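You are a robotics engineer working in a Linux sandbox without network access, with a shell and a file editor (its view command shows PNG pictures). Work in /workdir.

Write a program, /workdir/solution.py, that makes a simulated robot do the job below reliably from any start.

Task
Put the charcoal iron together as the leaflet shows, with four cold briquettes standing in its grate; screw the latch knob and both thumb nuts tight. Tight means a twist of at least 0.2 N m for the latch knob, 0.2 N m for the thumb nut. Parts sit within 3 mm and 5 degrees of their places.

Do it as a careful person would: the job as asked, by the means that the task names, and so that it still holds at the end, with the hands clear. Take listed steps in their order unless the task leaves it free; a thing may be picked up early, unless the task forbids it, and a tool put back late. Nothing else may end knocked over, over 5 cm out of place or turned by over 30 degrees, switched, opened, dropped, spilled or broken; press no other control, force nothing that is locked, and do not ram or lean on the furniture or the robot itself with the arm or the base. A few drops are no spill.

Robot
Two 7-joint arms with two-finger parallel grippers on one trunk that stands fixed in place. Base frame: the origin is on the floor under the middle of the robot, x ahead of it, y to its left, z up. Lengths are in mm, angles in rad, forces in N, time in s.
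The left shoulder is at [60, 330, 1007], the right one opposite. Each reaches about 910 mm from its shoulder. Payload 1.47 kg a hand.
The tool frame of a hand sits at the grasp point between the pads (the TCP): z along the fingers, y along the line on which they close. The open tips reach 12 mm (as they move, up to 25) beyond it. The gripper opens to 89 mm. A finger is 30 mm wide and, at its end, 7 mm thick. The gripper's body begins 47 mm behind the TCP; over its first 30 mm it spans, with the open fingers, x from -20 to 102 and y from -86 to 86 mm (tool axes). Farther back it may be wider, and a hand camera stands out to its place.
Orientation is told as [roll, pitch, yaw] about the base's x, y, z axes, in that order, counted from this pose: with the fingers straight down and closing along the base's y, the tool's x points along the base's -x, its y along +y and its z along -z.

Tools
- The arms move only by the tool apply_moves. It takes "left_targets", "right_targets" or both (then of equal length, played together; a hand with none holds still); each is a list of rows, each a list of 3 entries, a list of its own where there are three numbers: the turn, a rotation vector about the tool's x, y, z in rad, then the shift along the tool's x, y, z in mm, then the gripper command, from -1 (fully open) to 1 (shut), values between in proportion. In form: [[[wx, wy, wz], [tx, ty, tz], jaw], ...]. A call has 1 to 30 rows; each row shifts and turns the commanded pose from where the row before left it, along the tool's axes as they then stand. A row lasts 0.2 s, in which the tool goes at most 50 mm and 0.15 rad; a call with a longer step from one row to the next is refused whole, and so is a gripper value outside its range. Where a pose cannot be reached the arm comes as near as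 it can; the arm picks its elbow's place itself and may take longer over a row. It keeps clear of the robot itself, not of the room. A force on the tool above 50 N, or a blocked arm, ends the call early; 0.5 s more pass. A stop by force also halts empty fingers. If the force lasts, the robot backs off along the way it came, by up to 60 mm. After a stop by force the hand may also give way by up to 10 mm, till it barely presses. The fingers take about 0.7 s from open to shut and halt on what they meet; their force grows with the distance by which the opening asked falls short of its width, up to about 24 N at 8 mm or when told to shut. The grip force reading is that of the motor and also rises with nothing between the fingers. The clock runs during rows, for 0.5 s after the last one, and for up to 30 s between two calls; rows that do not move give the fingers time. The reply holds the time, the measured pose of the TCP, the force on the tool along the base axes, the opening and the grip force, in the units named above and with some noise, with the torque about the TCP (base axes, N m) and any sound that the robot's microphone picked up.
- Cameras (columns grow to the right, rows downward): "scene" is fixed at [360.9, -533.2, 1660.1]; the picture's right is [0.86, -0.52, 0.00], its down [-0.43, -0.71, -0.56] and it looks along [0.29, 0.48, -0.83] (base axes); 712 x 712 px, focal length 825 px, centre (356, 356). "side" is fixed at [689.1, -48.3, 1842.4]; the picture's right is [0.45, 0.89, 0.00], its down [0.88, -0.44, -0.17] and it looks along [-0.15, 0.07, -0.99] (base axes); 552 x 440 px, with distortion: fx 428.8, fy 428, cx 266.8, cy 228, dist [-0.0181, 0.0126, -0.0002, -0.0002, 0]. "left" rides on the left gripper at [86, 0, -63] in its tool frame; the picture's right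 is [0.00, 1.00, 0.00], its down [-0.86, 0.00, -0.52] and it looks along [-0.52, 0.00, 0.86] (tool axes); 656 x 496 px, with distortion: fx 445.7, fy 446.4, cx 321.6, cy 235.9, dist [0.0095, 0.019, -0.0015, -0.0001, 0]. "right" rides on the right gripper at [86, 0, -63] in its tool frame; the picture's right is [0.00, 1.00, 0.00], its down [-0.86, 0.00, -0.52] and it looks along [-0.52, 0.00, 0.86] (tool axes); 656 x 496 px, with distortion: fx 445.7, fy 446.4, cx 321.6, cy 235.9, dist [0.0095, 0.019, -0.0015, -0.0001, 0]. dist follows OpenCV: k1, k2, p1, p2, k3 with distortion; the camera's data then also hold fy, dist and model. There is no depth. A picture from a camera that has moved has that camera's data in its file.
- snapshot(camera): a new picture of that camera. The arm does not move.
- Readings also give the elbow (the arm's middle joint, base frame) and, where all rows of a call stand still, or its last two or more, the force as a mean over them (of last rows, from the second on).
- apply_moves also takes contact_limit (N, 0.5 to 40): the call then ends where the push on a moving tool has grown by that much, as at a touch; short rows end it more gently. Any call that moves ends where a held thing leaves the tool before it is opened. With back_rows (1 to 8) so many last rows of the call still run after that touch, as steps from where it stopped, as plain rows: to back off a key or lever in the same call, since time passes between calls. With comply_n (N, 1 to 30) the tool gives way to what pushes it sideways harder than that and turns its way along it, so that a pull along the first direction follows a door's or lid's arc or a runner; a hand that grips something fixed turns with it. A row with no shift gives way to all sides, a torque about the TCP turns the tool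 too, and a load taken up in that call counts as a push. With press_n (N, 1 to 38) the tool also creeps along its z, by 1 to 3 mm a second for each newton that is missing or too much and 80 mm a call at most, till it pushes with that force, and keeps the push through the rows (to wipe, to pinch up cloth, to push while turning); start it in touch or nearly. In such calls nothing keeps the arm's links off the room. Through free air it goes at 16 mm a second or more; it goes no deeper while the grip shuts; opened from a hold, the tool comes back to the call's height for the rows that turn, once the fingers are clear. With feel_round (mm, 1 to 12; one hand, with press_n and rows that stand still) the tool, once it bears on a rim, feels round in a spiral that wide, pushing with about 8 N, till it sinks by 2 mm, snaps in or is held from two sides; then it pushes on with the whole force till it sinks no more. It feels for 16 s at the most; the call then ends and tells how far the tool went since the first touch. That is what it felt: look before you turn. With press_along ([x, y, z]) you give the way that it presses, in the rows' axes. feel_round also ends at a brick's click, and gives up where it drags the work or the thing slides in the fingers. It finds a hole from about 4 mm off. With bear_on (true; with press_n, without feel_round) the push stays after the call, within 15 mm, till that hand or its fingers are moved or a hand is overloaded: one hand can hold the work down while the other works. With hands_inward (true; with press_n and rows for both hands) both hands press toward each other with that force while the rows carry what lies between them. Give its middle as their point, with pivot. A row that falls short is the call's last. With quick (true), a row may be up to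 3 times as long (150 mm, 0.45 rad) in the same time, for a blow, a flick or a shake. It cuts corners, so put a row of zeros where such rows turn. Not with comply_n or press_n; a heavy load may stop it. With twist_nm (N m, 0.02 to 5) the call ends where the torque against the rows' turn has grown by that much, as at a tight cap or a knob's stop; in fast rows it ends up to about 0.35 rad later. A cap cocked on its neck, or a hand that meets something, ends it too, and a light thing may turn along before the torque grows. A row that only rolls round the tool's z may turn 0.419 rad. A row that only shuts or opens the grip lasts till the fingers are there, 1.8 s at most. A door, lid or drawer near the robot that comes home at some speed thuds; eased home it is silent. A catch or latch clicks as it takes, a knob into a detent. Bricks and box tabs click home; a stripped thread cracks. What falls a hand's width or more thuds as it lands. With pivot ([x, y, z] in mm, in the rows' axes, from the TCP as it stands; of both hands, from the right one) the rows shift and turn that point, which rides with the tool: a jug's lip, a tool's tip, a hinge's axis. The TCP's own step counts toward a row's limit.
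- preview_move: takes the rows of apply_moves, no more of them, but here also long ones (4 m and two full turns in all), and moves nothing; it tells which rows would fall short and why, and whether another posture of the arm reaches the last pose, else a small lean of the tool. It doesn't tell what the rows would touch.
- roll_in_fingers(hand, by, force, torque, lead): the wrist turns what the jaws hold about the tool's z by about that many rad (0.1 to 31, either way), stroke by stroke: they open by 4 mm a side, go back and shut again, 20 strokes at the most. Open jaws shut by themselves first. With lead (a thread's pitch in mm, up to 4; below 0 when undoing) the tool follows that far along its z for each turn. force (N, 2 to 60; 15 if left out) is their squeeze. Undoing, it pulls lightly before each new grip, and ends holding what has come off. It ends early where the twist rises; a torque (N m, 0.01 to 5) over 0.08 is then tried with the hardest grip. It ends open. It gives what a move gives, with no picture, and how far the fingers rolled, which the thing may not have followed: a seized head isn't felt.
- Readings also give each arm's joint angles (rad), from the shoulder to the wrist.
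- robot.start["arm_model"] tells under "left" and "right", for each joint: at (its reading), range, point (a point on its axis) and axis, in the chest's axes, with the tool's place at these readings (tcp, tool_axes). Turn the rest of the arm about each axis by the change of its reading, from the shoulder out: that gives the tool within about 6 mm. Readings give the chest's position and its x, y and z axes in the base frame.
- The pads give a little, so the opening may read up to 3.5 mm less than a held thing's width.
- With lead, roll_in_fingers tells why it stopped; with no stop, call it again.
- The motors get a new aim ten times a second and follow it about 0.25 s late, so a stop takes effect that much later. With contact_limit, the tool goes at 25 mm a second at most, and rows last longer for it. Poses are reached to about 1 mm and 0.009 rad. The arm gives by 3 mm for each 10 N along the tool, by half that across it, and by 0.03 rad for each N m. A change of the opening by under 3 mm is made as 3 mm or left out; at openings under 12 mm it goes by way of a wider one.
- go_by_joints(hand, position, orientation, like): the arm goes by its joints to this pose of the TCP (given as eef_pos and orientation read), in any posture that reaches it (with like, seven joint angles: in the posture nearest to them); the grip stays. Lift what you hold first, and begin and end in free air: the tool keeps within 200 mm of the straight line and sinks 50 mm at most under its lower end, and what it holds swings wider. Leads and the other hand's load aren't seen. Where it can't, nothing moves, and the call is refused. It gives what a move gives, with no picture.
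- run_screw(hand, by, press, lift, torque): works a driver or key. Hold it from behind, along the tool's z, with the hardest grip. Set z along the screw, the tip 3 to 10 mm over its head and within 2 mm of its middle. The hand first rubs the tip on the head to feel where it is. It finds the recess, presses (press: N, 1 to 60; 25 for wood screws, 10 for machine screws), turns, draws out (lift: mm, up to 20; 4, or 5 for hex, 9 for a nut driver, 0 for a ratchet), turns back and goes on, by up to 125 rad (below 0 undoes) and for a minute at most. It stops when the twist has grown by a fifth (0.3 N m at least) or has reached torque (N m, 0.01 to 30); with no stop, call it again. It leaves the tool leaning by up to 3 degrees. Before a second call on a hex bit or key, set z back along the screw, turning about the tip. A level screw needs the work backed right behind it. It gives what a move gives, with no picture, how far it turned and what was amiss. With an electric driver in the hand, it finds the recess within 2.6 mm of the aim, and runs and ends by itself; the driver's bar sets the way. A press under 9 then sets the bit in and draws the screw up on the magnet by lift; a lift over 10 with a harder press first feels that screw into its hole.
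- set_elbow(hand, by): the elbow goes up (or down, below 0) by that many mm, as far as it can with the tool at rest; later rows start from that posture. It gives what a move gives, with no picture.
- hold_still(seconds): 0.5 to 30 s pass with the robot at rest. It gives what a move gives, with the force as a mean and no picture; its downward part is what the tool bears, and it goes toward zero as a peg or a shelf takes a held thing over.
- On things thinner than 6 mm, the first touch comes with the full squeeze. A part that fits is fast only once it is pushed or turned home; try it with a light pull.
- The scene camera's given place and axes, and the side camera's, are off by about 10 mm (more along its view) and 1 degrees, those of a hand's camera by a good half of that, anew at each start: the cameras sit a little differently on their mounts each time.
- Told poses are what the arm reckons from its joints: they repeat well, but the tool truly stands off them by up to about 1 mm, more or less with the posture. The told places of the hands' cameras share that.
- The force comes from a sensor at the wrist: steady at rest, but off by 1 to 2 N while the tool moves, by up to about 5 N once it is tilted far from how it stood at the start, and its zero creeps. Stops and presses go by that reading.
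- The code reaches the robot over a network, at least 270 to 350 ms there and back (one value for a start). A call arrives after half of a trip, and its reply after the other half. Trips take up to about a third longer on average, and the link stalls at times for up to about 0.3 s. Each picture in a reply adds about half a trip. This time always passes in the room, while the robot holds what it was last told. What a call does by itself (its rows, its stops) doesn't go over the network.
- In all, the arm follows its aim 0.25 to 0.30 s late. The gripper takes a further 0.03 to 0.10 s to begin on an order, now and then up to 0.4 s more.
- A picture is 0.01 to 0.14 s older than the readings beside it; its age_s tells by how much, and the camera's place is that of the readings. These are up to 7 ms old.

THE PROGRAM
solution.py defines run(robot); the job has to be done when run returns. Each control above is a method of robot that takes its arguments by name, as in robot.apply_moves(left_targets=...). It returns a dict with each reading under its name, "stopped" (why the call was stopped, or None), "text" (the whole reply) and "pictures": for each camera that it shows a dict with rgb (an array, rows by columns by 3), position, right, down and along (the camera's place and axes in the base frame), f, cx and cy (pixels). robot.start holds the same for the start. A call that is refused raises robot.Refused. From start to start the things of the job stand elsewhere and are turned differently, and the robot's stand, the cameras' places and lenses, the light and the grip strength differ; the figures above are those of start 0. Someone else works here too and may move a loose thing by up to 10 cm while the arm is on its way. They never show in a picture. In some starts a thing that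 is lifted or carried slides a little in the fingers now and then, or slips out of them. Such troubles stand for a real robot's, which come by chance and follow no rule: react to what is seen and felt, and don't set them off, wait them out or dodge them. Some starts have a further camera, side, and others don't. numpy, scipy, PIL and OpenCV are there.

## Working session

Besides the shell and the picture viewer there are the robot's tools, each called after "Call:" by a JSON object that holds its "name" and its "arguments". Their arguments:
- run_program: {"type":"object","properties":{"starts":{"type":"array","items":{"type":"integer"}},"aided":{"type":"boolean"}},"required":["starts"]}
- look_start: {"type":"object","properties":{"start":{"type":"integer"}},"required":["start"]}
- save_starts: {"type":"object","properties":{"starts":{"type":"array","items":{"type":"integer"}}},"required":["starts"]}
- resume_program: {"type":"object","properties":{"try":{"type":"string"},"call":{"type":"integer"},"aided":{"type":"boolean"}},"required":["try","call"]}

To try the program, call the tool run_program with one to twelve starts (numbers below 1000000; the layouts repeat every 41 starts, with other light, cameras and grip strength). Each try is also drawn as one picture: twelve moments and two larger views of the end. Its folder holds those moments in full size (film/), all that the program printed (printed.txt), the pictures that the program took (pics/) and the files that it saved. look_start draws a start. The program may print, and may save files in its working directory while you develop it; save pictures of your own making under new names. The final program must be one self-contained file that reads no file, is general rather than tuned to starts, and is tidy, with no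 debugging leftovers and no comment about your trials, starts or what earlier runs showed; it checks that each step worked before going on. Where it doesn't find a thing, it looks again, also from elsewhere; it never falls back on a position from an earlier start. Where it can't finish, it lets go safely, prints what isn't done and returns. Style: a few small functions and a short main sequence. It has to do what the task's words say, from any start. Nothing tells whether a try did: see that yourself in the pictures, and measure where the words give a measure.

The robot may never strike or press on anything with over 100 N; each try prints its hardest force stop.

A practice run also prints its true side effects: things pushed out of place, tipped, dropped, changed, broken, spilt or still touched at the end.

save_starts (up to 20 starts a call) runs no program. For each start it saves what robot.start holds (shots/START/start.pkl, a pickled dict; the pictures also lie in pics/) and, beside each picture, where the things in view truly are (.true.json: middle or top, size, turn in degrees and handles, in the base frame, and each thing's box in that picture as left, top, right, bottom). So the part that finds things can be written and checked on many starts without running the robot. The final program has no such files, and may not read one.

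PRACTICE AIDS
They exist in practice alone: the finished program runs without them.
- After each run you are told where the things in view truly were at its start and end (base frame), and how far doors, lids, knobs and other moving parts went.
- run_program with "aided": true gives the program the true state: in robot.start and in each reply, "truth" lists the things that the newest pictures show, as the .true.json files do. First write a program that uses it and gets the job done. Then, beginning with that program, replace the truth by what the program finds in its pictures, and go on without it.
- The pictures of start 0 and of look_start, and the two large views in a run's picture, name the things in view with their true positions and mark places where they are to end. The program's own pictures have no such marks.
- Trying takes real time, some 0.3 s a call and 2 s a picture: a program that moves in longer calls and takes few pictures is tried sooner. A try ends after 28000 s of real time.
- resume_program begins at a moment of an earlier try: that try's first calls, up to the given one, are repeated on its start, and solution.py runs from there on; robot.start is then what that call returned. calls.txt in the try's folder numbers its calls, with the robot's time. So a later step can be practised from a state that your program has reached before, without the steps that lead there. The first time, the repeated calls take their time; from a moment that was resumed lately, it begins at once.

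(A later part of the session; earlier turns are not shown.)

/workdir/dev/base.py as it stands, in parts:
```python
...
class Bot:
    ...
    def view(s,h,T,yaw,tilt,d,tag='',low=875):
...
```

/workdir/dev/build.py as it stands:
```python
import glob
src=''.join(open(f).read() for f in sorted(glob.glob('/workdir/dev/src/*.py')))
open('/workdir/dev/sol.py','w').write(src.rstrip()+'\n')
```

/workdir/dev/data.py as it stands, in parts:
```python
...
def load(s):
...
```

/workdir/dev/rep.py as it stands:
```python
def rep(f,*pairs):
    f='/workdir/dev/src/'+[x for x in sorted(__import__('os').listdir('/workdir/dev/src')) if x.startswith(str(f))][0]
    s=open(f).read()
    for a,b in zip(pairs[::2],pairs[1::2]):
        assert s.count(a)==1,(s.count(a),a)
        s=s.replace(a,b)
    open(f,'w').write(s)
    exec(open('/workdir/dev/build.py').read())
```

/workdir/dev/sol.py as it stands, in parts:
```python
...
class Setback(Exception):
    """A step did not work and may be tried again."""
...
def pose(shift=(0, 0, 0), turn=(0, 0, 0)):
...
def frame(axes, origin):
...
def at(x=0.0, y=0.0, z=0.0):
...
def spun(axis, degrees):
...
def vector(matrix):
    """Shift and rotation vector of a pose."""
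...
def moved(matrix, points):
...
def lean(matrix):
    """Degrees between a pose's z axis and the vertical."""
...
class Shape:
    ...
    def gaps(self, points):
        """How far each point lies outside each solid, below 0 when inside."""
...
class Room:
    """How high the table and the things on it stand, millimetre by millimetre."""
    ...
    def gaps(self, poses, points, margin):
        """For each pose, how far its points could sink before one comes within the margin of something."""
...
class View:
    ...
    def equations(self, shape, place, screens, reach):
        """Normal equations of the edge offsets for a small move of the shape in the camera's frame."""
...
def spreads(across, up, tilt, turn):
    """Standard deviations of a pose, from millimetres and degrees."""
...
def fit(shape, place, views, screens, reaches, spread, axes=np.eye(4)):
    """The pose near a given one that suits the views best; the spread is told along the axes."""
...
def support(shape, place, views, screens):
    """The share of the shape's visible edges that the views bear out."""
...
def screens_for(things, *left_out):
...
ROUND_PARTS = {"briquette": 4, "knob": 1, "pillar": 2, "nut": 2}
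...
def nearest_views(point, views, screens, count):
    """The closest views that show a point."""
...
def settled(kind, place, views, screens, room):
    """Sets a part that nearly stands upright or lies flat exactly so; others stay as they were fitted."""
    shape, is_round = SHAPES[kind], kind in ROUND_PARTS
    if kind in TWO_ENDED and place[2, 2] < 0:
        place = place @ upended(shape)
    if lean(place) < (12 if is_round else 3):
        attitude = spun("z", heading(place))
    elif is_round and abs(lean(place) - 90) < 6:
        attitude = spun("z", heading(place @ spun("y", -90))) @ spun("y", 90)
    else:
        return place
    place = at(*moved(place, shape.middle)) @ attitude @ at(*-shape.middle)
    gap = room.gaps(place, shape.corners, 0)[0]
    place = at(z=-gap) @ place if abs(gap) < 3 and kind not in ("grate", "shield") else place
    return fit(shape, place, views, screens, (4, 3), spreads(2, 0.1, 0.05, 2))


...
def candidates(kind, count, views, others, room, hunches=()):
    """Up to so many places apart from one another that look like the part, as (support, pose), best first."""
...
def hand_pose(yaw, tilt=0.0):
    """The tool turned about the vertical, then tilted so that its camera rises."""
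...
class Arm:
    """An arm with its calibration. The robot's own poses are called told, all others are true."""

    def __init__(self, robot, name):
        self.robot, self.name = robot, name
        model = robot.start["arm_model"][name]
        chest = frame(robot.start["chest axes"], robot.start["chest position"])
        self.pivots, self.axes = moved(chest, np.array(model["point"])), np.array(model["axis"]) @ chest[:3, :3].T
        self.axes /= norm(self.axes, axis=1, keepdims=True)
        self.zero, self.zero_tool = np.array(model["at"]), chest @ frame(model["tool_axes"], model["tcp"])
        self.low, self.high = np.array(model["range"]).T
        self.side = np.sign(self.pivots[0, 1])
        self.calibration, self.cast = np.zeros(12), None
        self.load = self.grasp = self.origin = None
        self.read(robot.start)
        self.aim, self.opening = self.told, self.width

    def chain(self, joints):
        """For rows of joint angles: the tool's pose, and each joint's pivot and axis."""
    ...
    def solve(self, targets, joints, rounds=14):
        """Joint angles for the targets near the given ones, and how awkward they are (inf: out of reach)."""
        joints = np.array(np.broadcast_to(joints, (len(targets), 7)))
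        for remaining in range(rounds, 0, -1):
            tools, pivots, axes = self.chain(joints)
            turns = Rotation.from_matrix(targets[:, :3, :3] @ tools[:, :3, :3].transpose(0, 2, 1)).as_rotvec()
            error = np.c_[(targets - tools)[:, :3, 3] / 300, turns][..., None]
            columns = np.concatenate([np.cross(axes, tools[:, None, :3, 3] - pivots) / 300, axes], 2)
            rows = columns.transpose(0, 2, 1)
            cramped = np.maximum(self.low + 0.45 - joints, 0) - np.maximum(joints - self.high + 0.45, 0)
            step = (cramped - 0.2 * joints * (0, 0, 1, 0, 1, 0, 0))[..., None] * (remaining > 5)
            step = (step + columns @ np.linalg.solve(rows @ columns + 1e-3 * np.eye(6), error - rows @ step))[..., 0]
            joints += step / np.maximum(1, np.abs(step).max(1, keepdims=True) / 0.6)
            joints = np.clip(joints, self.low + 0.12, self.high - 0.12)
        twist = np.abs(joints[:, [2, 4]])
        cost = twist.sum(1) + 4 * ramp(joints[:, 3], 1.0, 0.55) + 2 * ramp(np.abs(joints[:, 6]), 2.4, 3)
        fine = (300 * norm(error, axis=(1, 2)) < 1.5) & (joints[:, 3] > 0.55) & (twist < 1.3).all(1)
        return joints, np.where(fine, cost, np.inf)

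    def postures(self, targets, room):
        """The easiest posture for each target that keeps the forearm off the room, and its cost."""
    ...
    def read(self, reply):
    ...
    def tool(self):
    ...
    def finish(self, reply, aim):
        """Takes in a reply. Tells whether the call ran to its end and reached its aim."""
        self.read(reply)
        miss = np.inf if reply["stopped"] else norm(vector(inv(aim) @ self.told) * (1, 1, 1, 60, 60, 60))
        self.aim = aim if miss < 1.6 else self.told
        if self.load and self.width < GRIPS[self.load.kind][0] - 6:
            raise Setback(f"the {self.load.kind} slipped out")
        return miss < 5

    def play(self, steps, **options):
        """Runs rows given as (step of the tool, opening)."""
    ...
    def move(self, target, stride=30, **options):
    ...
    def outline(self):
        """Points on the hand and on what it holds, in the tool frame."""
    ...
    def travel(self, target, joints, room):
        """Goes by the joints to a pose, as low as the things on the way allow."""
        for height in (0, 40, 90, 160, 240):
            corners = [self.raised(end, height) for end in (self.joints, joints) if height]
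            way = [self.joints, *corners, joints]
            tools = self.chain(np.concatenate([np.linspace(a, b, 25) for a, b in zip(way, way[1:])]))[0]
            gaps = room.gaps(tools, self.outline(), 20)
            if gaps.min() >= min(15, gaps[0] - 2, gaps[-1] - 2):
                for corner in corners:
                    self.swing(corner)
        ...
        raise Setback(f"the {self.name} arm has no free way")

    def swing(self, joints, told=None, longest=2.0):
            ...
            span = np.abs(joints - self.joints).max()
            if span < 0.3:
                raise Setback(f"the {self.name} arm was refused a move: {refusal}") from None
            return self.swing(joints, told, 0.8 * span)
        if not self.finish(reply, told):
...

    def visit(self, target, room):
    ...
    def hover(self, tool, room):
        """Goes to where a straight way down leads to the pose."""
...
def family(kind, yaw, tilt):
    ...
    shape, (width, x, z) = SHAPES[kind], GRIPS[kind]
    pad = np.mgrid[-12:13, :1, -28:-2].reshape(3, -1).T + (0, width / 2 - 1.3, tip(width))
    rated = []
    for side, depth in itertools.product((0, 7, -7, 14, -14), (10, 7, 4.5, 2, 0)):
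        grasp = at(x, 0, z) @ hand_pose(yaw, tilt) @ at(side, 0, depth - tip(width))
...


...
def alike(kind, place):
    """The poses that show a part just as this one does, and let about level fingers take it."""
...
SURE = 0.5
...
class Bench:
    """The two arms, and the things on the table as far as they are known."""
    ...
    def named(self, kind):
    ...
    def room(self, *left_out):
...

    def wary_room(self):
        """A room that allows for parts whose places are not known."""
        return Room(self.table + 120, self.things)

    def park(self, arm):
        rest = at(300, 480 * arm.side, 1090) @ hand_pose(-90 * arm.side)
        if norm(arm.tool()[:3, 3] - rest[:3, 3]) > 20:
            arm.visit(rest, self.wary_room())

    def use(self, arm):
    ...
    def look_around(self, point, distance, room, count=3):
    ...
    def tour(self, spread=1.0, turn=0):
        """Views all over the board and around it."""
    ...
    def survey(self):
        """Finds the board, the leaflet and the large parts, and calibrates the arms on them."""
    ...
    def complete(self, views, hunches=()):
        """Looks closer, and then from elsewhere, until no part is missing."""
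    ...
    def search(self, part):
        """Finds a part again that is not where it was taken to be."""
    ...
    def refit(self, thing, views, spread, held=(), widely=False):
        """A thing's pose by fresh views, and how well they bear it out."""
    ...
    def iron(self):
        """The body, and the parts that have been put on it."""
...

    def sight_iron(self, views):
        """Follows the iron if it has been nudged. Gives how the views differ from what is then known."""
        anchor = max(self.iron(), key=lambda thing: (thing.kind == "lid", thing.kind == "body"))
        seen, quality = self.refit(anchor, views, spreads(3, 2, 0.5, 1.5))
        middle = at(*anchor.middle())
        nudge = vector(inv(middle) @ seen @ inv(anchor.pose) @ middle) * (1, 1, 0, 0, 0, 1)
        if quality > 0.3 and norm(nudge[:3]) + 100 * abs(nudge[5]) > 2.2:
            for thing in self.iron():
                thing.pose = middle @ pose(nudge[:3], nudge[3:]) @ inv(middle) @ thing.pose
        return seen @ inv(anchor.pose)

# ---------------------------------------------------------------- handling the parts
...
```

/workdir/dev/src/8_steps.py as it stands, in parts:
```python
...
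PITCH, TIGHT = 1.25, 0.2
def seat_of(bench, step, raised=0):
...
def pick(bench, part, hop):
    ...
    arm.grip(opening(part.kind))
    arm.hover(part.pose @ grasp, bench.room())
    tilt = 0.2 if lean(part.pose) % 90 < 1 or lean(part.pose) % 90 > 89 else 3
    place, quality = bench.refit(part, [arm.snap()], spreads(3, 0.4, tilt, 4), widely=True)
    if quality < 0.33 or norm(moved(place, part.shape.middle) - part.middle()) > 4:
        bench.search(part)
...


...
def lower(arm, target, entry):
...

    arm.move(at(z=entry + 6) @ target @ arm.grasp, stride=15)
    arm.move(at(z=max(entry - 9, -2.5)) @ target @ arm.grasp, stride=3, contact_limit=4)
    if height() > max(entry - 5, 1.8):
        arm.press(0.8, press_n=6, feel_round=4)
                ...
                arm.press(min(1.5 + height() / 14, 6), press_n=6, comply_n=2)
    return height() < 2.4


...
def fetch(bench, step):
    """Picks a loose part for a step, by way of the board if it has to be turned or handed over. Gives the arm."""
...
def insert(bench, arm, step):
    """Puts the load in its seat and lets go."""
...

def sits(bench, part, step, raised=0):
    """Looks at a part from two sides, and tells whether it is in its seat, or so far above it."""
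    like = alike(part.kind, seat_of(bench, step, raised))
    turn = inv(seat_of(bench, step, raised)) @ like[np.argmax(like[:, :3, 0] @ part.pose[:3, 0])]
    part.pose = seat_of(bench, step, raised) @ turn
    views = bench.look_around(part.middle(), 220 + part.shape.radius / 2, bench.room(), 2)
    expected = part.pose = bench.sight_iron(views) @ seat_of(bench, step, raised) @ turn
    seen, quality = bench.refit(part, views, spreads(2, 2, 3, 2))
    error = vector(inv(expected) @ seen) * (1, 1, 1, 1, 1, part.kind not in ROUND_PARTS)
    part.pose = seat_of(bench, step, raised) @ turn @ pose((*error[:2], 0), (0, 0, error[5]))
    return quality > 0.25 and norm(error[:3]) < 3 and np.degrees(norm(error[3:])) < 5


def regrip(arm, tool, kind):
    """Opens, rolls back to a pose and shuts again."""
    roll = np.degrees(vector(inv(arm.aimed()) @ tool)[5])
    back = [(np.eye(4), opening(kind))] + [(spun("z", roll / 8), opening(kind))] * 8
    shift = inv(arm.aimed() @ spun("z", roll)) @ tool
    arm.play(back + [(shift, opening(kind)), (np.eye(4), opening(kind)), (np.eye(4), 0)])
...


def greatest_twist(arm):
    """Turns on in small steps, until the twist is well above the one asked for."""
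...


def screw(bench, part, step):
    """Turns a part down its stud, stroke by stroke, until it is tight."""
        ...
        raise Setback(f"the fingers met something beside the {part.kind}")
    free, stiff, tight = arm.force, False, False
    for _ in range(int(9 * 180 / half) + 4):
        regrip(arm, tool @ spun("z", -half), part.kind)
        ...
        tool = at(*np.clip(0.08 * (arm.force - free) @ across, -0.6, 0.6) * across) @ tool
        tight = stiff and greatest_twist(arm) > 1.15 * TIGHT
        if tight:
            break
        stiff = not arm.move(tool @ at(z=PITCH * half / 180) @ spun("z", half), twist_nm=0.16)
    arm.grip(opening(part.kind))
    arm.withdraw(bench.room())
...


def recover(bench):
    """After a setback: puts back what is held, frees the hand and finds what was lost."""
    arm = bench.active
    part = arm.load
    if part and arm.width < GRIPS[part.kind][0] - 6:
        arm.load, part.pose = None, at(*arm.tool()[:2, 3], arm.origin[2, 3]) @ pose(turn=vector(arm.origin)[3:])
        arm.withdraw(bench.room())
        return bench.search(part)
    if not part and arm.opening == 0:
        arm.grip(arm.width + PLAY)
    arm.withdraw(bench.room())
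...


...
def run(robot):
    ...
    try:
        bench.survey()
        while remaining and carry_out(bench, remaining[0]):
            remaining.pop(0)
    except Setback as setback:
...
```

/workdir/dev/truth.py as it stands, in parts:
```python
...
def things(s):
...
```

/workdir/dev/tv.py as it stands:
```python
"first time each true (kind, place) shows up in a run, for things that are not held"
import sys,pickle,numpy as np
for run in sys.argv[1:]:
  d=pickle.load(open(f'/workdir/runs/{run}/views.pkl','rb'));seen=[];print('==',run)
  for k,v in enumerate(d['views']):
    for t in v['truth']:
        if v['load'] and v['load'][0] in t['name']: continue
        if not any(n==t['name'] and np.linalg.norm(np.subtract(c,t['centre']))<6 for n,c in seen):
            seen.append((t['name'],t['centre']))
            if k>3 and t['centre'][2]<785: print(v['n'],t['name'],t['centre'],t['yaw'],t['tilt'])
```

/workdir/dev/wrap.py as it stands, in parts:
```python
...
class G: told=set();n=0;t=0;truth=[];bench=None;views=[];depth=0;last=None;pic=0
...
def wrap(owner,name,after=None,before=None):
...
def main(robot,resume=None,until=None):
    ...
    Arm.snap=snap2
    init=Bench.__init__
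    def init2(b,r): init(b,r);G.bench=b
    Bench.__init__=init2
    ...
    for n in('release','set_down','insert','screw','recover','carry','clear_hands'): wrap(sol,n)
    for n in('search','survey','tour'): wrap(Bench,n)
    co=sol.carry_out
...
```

```bash
cd /workdir/dev
cat > /tmp/e.py <<'EOF'
from rep import rep
rep(5,'''        self.calibration, self.cast = np.zeros(12), None
''','''        self.rest = at(300, 480 * self.side, 1090) @ hand_pose(-90 * self.side)
        self.barred = [(point * (1, -1, 1), 240) for point in (self.pivots[0], self.rest[:3, 3] + (0, 0, 100))]
        self.calibration, self.cast = np.zeros(12), None
''','''(twist < 1.3).all(1)
''','''(twist < 1.3).all(1)
        for point, radius in self.barred:
            fine &= norm(pivots[:, 4] - point, axis=1) > radius
''','''        self.aim = aim if miss < 1.6 else self.told
''','''        self.aim = aim if miss < 2.5 else self.told
''','''            gaps = room.gaps(tools, self.outline(), 20)
            if gaps.min() >= min(15, gaps[0] - 2, gaps[-1] - 2):
''','''            gaps = room.gaps(tools, self.outline(), 16)
            if gaps.min() > min(10, gaps[0] - 3) and gaps[25 if corners else 0:].min() > 10:
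''','''            if span < 0.3:
''','''            if span < 0.3:
                self.barred.append((self.chain(joints)[1][0, 4], 110))
''','''    """An arm with its calibration. The robot's own poses are called told, all others are true."""
''','''    """An arm with its calibration. The robot's own poses are called told, all others are true.

    Its wrist keeps out of the barred balls, where the other arm stands and rests.
    """
''')
rep(6,'''    pad = np.mgrid[-12:13, :1, -28:-2]''','''    pad = np.mgrid[-12:13, :1, -28:-1]''','(10, 7, 4.5, 2, 0)','(10, 7, 4.5, 2, 0.7, -0.5)')
rep(7,'''    def wary_room(self):
        """A room that allows for parts whose places are not known."""
        return Room(self.table + 120, self.things)

    def park(self, arm):
        rest = at(300, 480 * arm.side, 1090) @ hand_pose(-90 * arm.side)
        if norm(arm.tool()[:3, 3] - rest[:3, 3]) > 20:
            arm.visit(rest, self.wary_room())
''','''    def wary_room(self, height=120):
        """A room that allows for parts up to that height whose places are not known."""
        return Room(self.table + height, self.things)

    def park(self, arm):
        if norm(arm.tool()[:3, 3] - arm.rest[:3, 3]) > 20:
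            arm.visit(arm.rest, self.wary_room())
''','''    def sight_iron(self, views):
        """Follows the iron if it has been nudged. Gives how the views differ from what is then known."""
        anchor = max(self.iron(), key=lambda thing: (thing.kind == "lid", thing.kind == "body"))
        seen, quality = self.refit(anchor, views, spreads(3, 2, 0.5, 1.5))
        middle = at(*anchor.middle())
        nudge = vector(inv(middle) @ seen @ inv(anchor.pose) @ middle) * (1, 1, 0, 0, 0, 1)
        if quality > 0.3 and norm(nudge[:3]) + 100 * abs(nudge[5]) > 2.2:
            for thing in self.iron():
                thing.pose = middle @ pose(nudge[:3], nudge[3:]) @ inv(middle) @ thing.pose
        return seen @ inv(anchor.pose)
''','''    def follow(self, anchor, seen):
        """Moves the iron over the board to where one of its parts is seen, if that is truly elsewhere."""
        middle = at(*anchor.middle())
        nudge = vector(inv(middle) @ seen @ inv(anchor.pose) @ middle) * (1, 1, 0, 0, 0, 1)
        if norm(nudge[:3]) + 100 * abs(nudge[5]) > 2.2:
            for thing in self.iron():
                thing.pose = middle @ pose(nudge[:3], nudge[3:]) @ inv(middle) @ thing.pose

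    def sight_iron(self, views):
        """How the views show the iron, as a move from where it is taken to be; None if they don't show it there."""
        anchor = max(self.iron(), key=lambda thing: (thing.kind == "lid", thing.kind == "body"))
        seen, quality = self.refit(anchor, views, spreads(3, 2, 0.5, 1.5))
        if quality < 0.3:
            return None
        self.follow(anchor, seen)
        return seen @ inv(anchor.pose)

    def check_iron(self):
        """Makes sure where the iron stands, and looks for it further afield if it has been moved."""
        body, = self.named("body")
        others = [thing for thing in self.things if thing not in self.iron()]
        for distance in (300, 400, 340):
            views = self.look_around(body.middle(), distance, self.wary_room(190), 2 + (distance > 300))
            if self.sight_iron(views) is not None:
                return
            for quality, place in candidates("body", 1, views, others, Room(self.table, others), [body.pose]):
                if quality > 0.3:
                    self.follow(body, place)
        raise Setback("the iron is not to be seen")

    def review(self):
        """Looks over the whole bench again for loose parts that have moved."""
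        views = self.tour()
        for part in [thing for thing in self.things if thing.loose]:
            near = nearest_views(part.middle(), views, screens_for(self.things, part), 5)
            if self.refit(part, near, spreads(1, 1, 1, 1))[1] < SURE - 0.1:
                self.things.remove(part)
        self.complete(views)
''')
s=open('/workdir/dev/src/8_steps.py').read()
def between(a,b): return s[s.index(a):s.index(b)]
rep(8,'''    arm.hover(part.pose @ grasp, bench.room())
    tilt''','''    arm.hover(part.pose @ grasp, bench.wary_room(moved(part.pose, part.shape.corners)[:, 2].max() - bench.table))
    tilt''','quality < 0.33 or','quality < 0.2 or',
'''    arm.move(at(z=max(entry - 9, -2.5)) @ target @ arm.grasp, stride=3, contact_limit=4)
''','''    if arm.move(at(z=entry - 10) @ target @ arm.grasp, stride=3, contact_limit=4) and entry < 8:
        return False
''','    return height() < 2.4\n','    return -5 < height() < 2.4\n',
between('def sits(','def regrip('),'''def sits(bench, part, step, raised=0):
    """Looks at a part from two sides, and tells whether it is in its seat, or up to so far above it."""
    like = alike(part.kind, seat_of(bench, step))
    turn = inv(seat_of(bench, step)) @ like[np.argmax(like[:, :3, 0] @ part.pose[:3, 0])]
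    views = bench.look_around(part.middle(), 220 + part.shape.radius / 2, bench.room(), 2)
    sighted, rated = bench.sight_iron(views), []
    if sighted is None:
        raise Setback("the iron is not where it was")
    for height in {0, raised / 2, raised}:
        part.pose = sighted @ seat_of(bench, step, height) @ turn
        rated.append(bench.refit(part, views, spreads(2, 2, 3, 2)))
    seen, quality = max(rated, key=lambda pair: pair[1])
    error = vector(inv(sighted @ seat_of(bench, step) @ turn) @ seen) * (1, 1, 1, 1, 1, part.kind not in ROUND_PARTS)
    part.pose = seat_of(bench, step) @ turn @ pose((*error[:2], np.clip(error[2], 0, raised)), (0, 0, error[5]))
    return quality > 0.25 and norm(error[:2]) < 3 and -4 < error[2] < raised + 3 and np.degrees(norm(error[3:])) < 5


''',between('def greatest_twist(','def screw('),'''def greatest_twist(arm, zero):
    """Turns on in small steps, until the twist is well above the one asked for."""
    twist = 0
    for _ in range(18):
        arm.play([(spun("z", 1.8), 0)])
        twist = max(twist, arm.torque[2] - zero)
        if twist > 1.5 * TIGHT:
            break
    return twist


''','''    free, stiff, tight = arm.force, False, False
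''','''    free, zero, stiff, tight = arm.force, arm.torque[2], False, False
    stroke = [(at(z=PITCH * half / 180), 0)] + [(spun("z", 2 * half / (half // 4)), 0)] * int(half // 4)
''','greatest_twist(arm) > 1.15 * TIGHT','greatest_twist(arm, zero) > 1.3 * TIGHT',
'''        stiff = not arm.move(tool @ at(z=PITCH * half / 180) @ spun("z", half), twist_nm=0.16)
''','''        stiff = not arm.play(stroke, twist_nm=0.16)
''','''                recover(bench)
            if part not in bench.things:
                part = insert(bench, fetch(bench, step), step)
                if not sits(bench, part, step, step.thread):
                    bench.search(part)
                    raise Setback(f"the {step.kind} is not in its seat")
''','''                recover(bench)
                bench.check_iron()
            if attempt % 4 == 3:
                bench.review()
            if part not in bench.things:
                part = insert(bench, fetch(bench, step), step)
            if not sits(bench, part, step, step.thread):
                bench.search(part)
                raise Setback(f"the {step.kind} is not in its seat")
''','''        bench.survey()
''','''        bench.survey()
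        bench.check_iron()
''')
EOF
PYTHONPATH=/workdir/dev python3 /tmp/e.py; cat o2.py; (python3 o1.py 1 2 4 5 7 9 > /tmp/o1.txt & python3 o1.py 13 17 19 21 26 30 > /tmp/o2.txt; wait); cat /tmp/o1.txt /tmp/o2.txt
```

```text
"offline: planner"
import sys,time
from data import *
import sol
def desc(kind,place,tool):
    t=tool;return f"tilt{np.degrees(np.arcsin(np.clip(t[2,0],-1,1))):.0f}"
for s in map(int,sys.argv[1:]):
    d=pickle.load(open(SETS[s],'rb'));r=R();r.start=d['start']
    b=Bench(r);c,th=pickle.load(open(f'/tmp/all{s}.pkl','rb'));b.things=[Thing(*x) for x in th];b.table=b.things[0].pose[2,3]-12
    out=[];T0=time.time()
    def pick(bench,part,hop):
        arm=hop.arm;arm.load,arm.grasp=part,hop.grasp;bench.things.remove(part)
        t=hop.source@hop.grasp
        out.append(f"{arm.name[0]}{lean(part.pose):.0f}/{np.degrees(np.arcsin(t[2,0])):.0f}/{np.degrees(np.arcsin(hop.grasp[2,0])):.0f}:{hop.cost:.0f}")
    def set_down(bench,arm,targets):
        target=targets[options([arm],arm.load.kind,targets,arm.grasp[None],bench.room()).argmin()]
        part,arm.load=arm.load,None;part.pose=target;bench.things.append(part);out.append(f">({target[0,3]:.0f},{target[1,3]:.0f})")
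    sol.pick,sol.set_down=pick,set_down
    for step in STEPS:
        t0=time.time();out.append('| '+step.kind[:2])
        try:
            arm=sol.fetch(b,step);host,=b.named(step.host)
            targets=alike(step.kind,host.pose@step.seat@at(z=step.thread))
            costs=options([arm],step.kind,targets,arm.grasp[None],b.room()).ravel();out.append(f"c{costs.min():.0f}")
            part,arm.load=arm.load,None;part.pose=targets[costs.argmin()]
        except Setback as e:
            out.append('FAIL');part=[p for p in b.named(step.kind) if p.loose][0];b.things.remove(part);part.pose=b.named(step.host)[0].pose@step.seat@at(z=step.thread)
        b.things.append(part);part.loose=False
        if step.thread:
            seat=b.named(step.host)[0].pose@step.seat;width,_,height=GRIPS[part.kind]
            tool=at(*part.pose[:2,3],seat[2,3]+height-4.5)@DOWNWARD@at(z=-tip(width))
            try: a,t,h=stroke_window(b.arms,part.kind,tool,b.room(part));out.append(f"w{a.name[0]}{h:.0f}")
            except Setback: out.append('NOWINDOW')
            part.pose=part.pose@at(z=-step.thread)
        if time.time()-t0>8: out.append(f"[{time.time()-t0:.0f}s]")
    print(s,round(time.time()-T0),' '.join(out),flush=True)
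1 55 bo:0.56,0.14 li:0.57,0.18 gr:0.63,0.22 sh:0.84,0.39 ha:0.79,0.24 br:0.68,0.65,0.65,0.59,0.51 kn:0.76,0.06 pi:0.70,0.68,0.29 nu:0.75,0.66,0.39 []
2 49 bo:0.63,0.15 li:0.64,0.17 gr:0.69,0.18 sh:0.84,0.41 ha:0.85,0.28 br:0.73,0.71,0.70,0.68,0.30 kn:0.78,0.08 pi:0.73,0.65,0.28 nu:0.78,0.68,0.36 []
4 42 bo:0.61,0.12 li:0.62,0.17 gr:0.62,0.27 sh:0.80,0.45 ha:0.78 br:0.68,0.66,0.65,0.60,0.23 kn:0.76 pi:0.73,0.67,0.31 nu:0.71,0.69,0.36 []
5 49 bo:0.65,0.13 li:0.63,0.17 gr:0.51,0.14 sh:0.83,0.47 ha:0.76,0.30 br:0.71,0.68,0.65,0.64,0.37 kn:0.69 pi:0.65,0.60,0.33 nu:0.77,0.72,0.38 []
7 68 bo:0.50,0.12 li:0.67,0.17 gr:0.66,0.20 sh:0.87,0.39 ha:0.77,0.27 bo:0.70,0.13 br:0.74,0.71,0.70,0.66,0.33 kn:0.78,0.10 pi:0.77,0.75,0.30 nu:0.71,0.70,0.41 []
9 44 bo:0.63,0.15 li:0.58,0.17 gr:0.71,0.19 sh:0.84,0.39 ha:0.88,0.15 br:0.68,0.65,0.64,0.63,0.28 kn:0.68,0.21 pi:0.69,0.67,0.27 nu:0.68,0.65,0.37 []
13 56 bo:0.60,0.22 li:0.63,0.19 gr:0.64,0.22 sh:0.79,0.45 ha:0.80,0.27 br:0.64,0.64,0.61,0.61,0.41 kn:0.68,0.10 pi:0.66,0.55,0.36 nu:0.70,0.69,0.39 []
17 51 bo:0.62,0.17 li:0.54,0.22 gr:0.64,0.15 sh:0.79,0.36 ha:0.71 br:0.61,0.60,0.60,0.56,0.47 kn:0.70,0.27 pi:0.66,0.61,0.38 nu:0.67,0.64,0.42 []
19 45 bo:0.65,0.13 li:0.64,0.18 gr:0.64,0.17 sh:0.81,0.46 ha:0.81 br:0.73,0.70,0.67,0.58,0.47 kn:0.64 pi:0.69,0.66,0.34 nu:0.73,0.67,0.40 []
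21 48 bo:0.68,0.17 li:0.61,0.17 gr:0.69,0.21 sh:0.87,0.40 ha:0.84,0.33 br:0.80,0.72,0.71,0.69,0.35 kn:0.70,0.18 pi:0.69,0.68,0.34 nu:0.74,0.70,0.36 []
26 68 bo:0.43,0.11 li:0.45,0.19 gr:0.69,0.10 sh:0.56,0.43 ha:0.60,0.22 bo:0.59,0.11 li:0.54,0.17 br:0.78,0.74,0.72,0.59,0.40 kn:0.61,0.08 pi:0.75,0.72,0.31 nu:0.67,0.62,0.30 []
30 44 bo:0.51,0.14 li:0.54,0.18 gr:0.54,0.22 sh:0.78,0.43 ha:0.62,0.33 br:0.63,0.61,0.60,0.55,0.45 kn:0.69 pi:0.66,0.60,0.31 nu:0.72,0.65,0.37 []
```

```bash
cd /workdir/dev; cat > /tmp/e.py <<'EOF'
from rep import rep
rep(3,'''    def equations(self, shape, place, screens, reach):
        """Normal equations of the edge offsets for a small move of the shape in the camera's frame."""''','''    def equations(self, shape, place, screens, reach, size_spread=0.0):
        """Normal equations of the edge offsets for a small move of the shape in the camera's frame.

        A shape whose size is in doubt may seem nearer or further than it is.
        """''','nearer = SIZE_SPREAD *','nearer = size_spread *','rows, offsets = view.equations(shape, place, screens, reach)','rows, offsets = view.equations(shape, place, screens, reach, SIZE_SPREAD)')
EOF
PYTHONPATH=/workdir/dev python3 /tmp/e.py; (python3 o1.py 1 2 4 5 7 9 > /tmp/o1.txt & python3 o1.py 13 17 19 21 26 30 > /tmp/o2.txt; wait); cat /tmp/o1.txt /tmp/o2.txt
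```

```text
1 55 bo:0.68,0.12 li:0.59,0.21 gr:0.64,0.22 sh:0.84,0.39 ha:0.80,0.23 br:0.66,0.64,0.64,0.60,0.51 kn:0.76,0.07 pi:0.70,0.69,0.29 nu:0.75,0.66,0.40 []
2 53 bo:0.68,0.15 li:0.64,0.17 gr:0.69,0.18 sh:0.85,0.41 ha:0.86,0.26 br:0.72,0.71,0.70,0.67,0.30 kn:0.77,0.08 pi:0.74,0.65,0.36 nu:0.77,0.68,0.37 []
4 48 bo:0.62,0.12 li:0.62,0.16 gr:0.60,0.27 sh:0.81,0.41 ha:0.78 br:0.68,0.66,0.64,0.60,0.23 kn:0.75 pi:0.72,0.66,0.29 nu:0.70,0.69,0.37 []
5 51 bo:0.69,0.14 li:0.64,0.17 gr:0.50,0.15 sh:0.88,0.49 ha:0.81,0.28 br:0.71,0.68,0.65,0.64,0.37 kn:0.69 pi:0.64,0.60,0.33 nu:0.78,0.72,0.38 []
7 53 bo:0.52,0.13 li:0.59,0.17 gr:0.50,0.17 sh:0.76,0.42 ha:0.80,0.23 gr:0.70,0.20 br:0.74,0.73,0.69,0.66,0.33 kn:0.79,0.13 pi:0.79,0.76,0.31 nu:0.74,0.73,0.41 []
9 52 bo:0.65,0.14 li:0.60,0.16 gr:0.71,0.19 sh:0.85,0.36 ha:0.88,0.17 br:0.68,0.65,0.64,0.62,0.28 kn:0.69,0.21 pi:0.69,0.68,0.29 nu:0.69,0.64,0.36 []
13 55 bo:0.58,0.20 li:0.62,0.19 gr:0.64,0.17 sh:0.80,0.43 ha:0.78,0.23 br:0.64,0.62,0.62,0.58,0.44 kn:0.66,0.10 pi:0.65,0.54,0.36 nu:0.70,0.69,0.40 []
17 54 bo:0.60,0.17 li:0.56,0.22 gr:0.61,0.15 sh:0.85,0.42 ha:0.75 br:0.61,0.60,0.60,0.56,0.47 kn:0.70,0.26 pi:0.65,0.60,0.37 nu:0.64,0.64,0.41 []
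19 51 bo:0.65,0.16 li:0.64,0.19 gr:0.64,0.24 sh:0.82,0.41 ha:0.78,0.21 br:0.73,0.71,0.67,0.58,0.47 kn:0.64 pi:0.69,0.66,0.36 nu:0.73,0.69,0.42 []
21 51 bo:0.68,0.18 li:0.61,0.16 gr:0.69,0.21 sh:0.87,0.41 ha:0.82,0.32 br:0.80,0.72,0.71,0.69,0.31 kn:0.71,0.18 pi:0.70,0.67,0.34 nu:0.76,0.69,0.36 []
26 50 bo:0.73,0.11 li:0.68,0.18 gr:0.70,0.17 sh:0.88,0.47 ha:0.86,0.22 br:0.78,0.73,0.72,0.51,0.40 kn:0.70 pi:0.77,0.72,0.30 nu:0.77,0.72,0.32 []
30 52 bo:0.68,0.13 li:0.62,0.17 gr:0.59,0.20 sh:0.84,0.51 ha:0.78,0.25 br:0.63,0.61,0.55,0.55,0.46 kn:0.68 pi:0.66,0.60,0.29 nu:0.71,0.66,0.37 ['nut 1.6 15~0']
```

```bash
cd /workdir/dev; (python3 o2.py 1 2 4 5 7 9 > /tmp/o1.txt & python3 o2.py 13 17 19 21 26 30 > /tmp/o2.txt; wait); cat /tmp/o1.txt /tmp/o2.txt
```

```text
1 29 | gr l0/-0/-0:1 c0 | br r0/0/-0:1 c0 | br r0/0/-0:0 c0 | br r0/-0/-0:0 c0 | br r90/-30/60:11 >(435,55) l0/-15/-15:3 c1 | li r0/-0/-0:1 c0 | kn r90/15/-75:8 c1 wr55 | sh r0/0/-0:2 c0 | pi l0/0/-0:1 c1 | pi l90/-15/75:9 c1 | ha r0/0/-0:0 c0 | nu r0/-0/-0:1 c0 wl85 | nu r0/0/-0:1 c0 wr85
2 18 | gr r0/0/-0:0 c0 | br l0/-0/-0:1 c0 | br r0/0/-0:0 c0 | br l90/60/-30:7 c2 | br r90/60/-30:8 c2 | li r0/-0/-0:1 c0 | kn l90/60/-30:7 c1 wr55 | sh r0/0/-0:2 c0 | pi r0/0/-0:1 c1 | pi l0/0/-0:1 c1 | ha r0/0/-0:0 c0 | nu r0/0/-0:1 c0 wr85 | nu r0/0/-0:2 c0 wl85
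4 25 | gr l0/-0/-0:0 c0 | br l0/-0/-0:1 c0 | br l0/-0/-0:0 c0 | br l0/-0/-0:0 c0 | br l0/0/-0:2 c1 | li r0/-0/-0:2 c1 [12s] | kn l90/60/-30:7 c1 wl55 | sh r0/-15/-15:4 c0 | pi l0/-0/-0:1 c1 | pi l90/-15/75:9 c1 | ha r0/15/15:2 c0 | nu r0/15/15:4 c1 wl85 | nu l29/16/45:14 c0 wl85
5 12 | gr l7/0/-0:2 c0 | br l0/0/-0:1 c0 | br l0/-0/-0:0 c0 | br r0/-0/-0:0 c0 | br l0/-15/-15:3 c1 | li r0/0/-0:1 c0 | kn r90/-0/90:12 c1 wr55 | sh r0/-0/-0:2 c0 | pi l0/0/-0:1 c1 | pi r0/0/-0:1 c1 | ha r0/0/-0:0 c0 | nu r0/-0/-0:1 c0 wl85 | nu r0/0/-0:3 c0 wl85
7 15 | gr l0/0/-0:0 c0 | br l0/-0/-0:1 c0 | br l0/-0/-0:0 c0 | br r0/-0/-0:0 c0 | br r63/12/75:14 >(325,-20) r0/-0/-0:2 c1 | li r0/-0/-0:1 c0 | kn l90/15/75:13 c3 wr55 | sh r0/-0/-0:2 c0 | pi l0/0/-0:1 c1 | pi r0/-0/-0:1 c1 | ha r0/0/-0:0 c0 | nu l0/0/-0:1 c0 wl85 | nu r61/-46/15:5 c0 wr85
9 12 | gr l0/-0/-0:0 c0 | br l0/0/-0:1 c0 | br l0/-0/-0:0 c0 | br l0/-0/-0:0 c0 | br r90/60/-30:7 c1 | li l0/0/-0:1 c0 | kn r90/-23/67:7 c0 wr55 | sh r0/-0/-0:2 c0 | pi r0/0/-0:1 c1 | pi l0/-0/-0:1 c1 | ha r0/-0/-0:0 c0 | nu r0/0/-0:1 c0 wr85 | nu l0/-15/-15:4 c0 wr85
13 23 | gr l0/0/-0:0 c0 | br l0/-0/-0:1 c0 | br r0/-0/-0:0 c0 | br r0/0/-0:0 c0 | br l90/60/-30:6 c2 | li r0/-0/-0:1 c0 | kn l90/60/-30:6 c1 wr55 | sh r0/0/-0:2 c0 | pi r0/-0/-0:1 c1 | pi l0/0/-0:1 c1 | ha r0/-0/-0:0 c0 | nu l58/43/-15:5 c0 wr85 | nu r55/-3/52:8 c1 wl85
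17 27 | gr l0/0/-0:0 c0 | br l0/0/-0:1 c0 | br l0/0/-0:0 c0 | br l0/-0/-0:0 c0 | br l0/0/-0:2 c1 | li l0/15/15:4 c0 [17s] | kn r90/60/-30:5 c0 wr55 | sh r0/-0/-0:2 c0 | pi l0/0/-0:1 c1 | pi l0/0/-0:1 c1 | ha r0/0/-0:0 c0 | nu r0/-0/-0:1 c0 wr85 | nu r59/-44/15:5 c0 wr85
19 25 | gr l0/-0/-0:0 c0 | br l0/-0/-0:1 c0 | br l0/-0/-0:0 c0 | br l0/-0/-0:0 c0 | br l68/22/90:28 >(465,250) r90/75/-15:5 c1 [10s] | li r0/0/-0:1 c0 | kn l90/-14/75:14 c0 wl55 | sh r0/0/-0:2 c0 | pi l0/0/-0:1 c1 | pi r0/-0/-0:1 c1 | ha r0/-0/-0:0 c0 | nu l0/-0/-0:1 c0 wl85 | nu l0/0/-0:3 c0 wl85
21 16 | gr l0/-0/-0:0 c0 | br l0/0/-0:1 c0 | br l0/-0/-0:0 c0 | br l0/15/15:2 c0 | br r90/45/-45:10 >(505,156) r0/15/15:3 c1 | li r0/0/-0:1 c0 | kn r90/-30/60:10 c0 wr55 | sh r0/-0/-0:2 c0 | pi l0/-0/-0:1 c1 | pi r0/-0/-0:1 c1 | ha r0/0/-0:0 c0 | nu l0/0/-0:1 c0 wl85 | nu r0/-0/-0:3 c0 wr85
26 28 | gr l0/-0/-0:0 c0 | br l0/0/-0:1 c0 | br l90/60/-30:6 c2 | br l90/45/-45:6 >(425,-20) r0/-0/-0:0 c0 [10s] | br l69/21/90:28 >(480,220) r90/75/-15:5 c1 | li r0/-0/-0:1 c0 | kn r90/-0/90:11 c1 wl55 | sh r0/0/-0:2 c0 | pi l0/-0/-0:1 c1 | pi l0/0/-0:1 c1 | ha r0/-0/-0:0 c0 | nu l0/0/-0:1 c0 wl85 | nu r0/-0/-0:1 c0 wr85
30 40 | gr r0/-0/-0:0 c0 | br l0/-0/-0:1 c0 | br l0/0/-0:0 c0 | br r90/30/-60:11 >(425,56) r0/-0/-0:0 c0 [13s] | br r90/30/-60:26 >(482,81) l90/60/-30:5 c2 [11s] | li r0/-0/-0:1 c0 | kn r90/-23/67:11 c0 wr55 | sh r0/0/-0:2 c0 | pi l0/-0/-0:1 c1 | pi r90/-23/67:10 c1 | ha r0/0/-0:0 c0 | nu r15/-0/-15:4 c0 wr85 | nu l57/-42/15:5 c0 wr85
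```

```bash
cd /workdir/dev; cat > /tmp/e.py <<'EOF'
from rep import rep
rep(4,'''    if lean(place) < (12 if is_round else 3):
''','''    if lean(place) < (25 if is_round else 3):
''','''    place = at(*moved(place, shape.middle)) @ attitude @ at(*-shape.middle)
    gap = room.gaps(place, shape.corners, 0)[0]
    place = at(z=-gap) @ place if abs(gap) < 3 and kind not in ("grate", "shield") else place
    return fit(shape, place, views, screens, (4, 3), spreads(2, 0.1, 0.05, 2))
''','''    level = at(*moved(place, shape.middle)) @ attitude @ at(*-shape.middle)
    gap = room.gaps(level, shape.corners, 0)[0]
    level = at(z=-gap) @ level if abs(gap) < 3 and kind not in ("grate", "shield") else level
    level = fit(shape, level, views, screens, (5, 4, 3), spreads(2, 0.1, 0.05, 2))
    leans = 12 < lean(place) < 25 and support(shape, place, views, screens) > support(shape, level, views, screens) + 0.04
    return place if leans else level
''')
s=open('/workdir/dev/wrap.py').read()
s=s.replace('''    init=Bench.__init__
''','''    fin=Arm.finish
    def fin2(a,reply,aim):
        a.read(reply);m=vector(inv(aim)@a.told)*(1,1,1,60,60,60)
        print(G.n,a.name,int(bool(reply['stopped'])),a.load.kind if a.load else '-',*m.round(2),*a.force,file=G.m,flush=True)
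        return fin(a,reply,aim)
    Arm.finish=fin2;G.m=open('miss.txt','w')
    init=Bench.__init__
''').replace("for n in('search','survey','tour')","for n in('search','survey','tour','check_iron','review')")
open('/workdir/dev/wrap.py','w').write(s)
EOF
PYTHONPATH=/workdir/dev python3 /tmp/e.py; python3 o1.py 30 & python3 o1.py 26; wait; python3 -m pyflakes sol.py 2>&1 | head
```

```text
30 57 bo:0.68,0.13 li:0.62,0.17 gr:0.59,0.20 sh:0.84,0.51 ha:0.78,0.25 br:0.63,0.61,0.55,0.55,0.46 kn:0.68 pi:0.66,0.59,0.30 nu:0.71,0.66,0.37 []
26 57 bo:0.73,0.11 li:0.68,0.18 gr:0.70,0.17 sh:0.88,0.47 ha:0.86,0.22 br:0.78,0.73,0.72,0.51,0.40 kn:0.70 pi:0.77,0.71,0.30 nu:0.77,0.72,0.33 []
python3.13: No module named pyflakes
```

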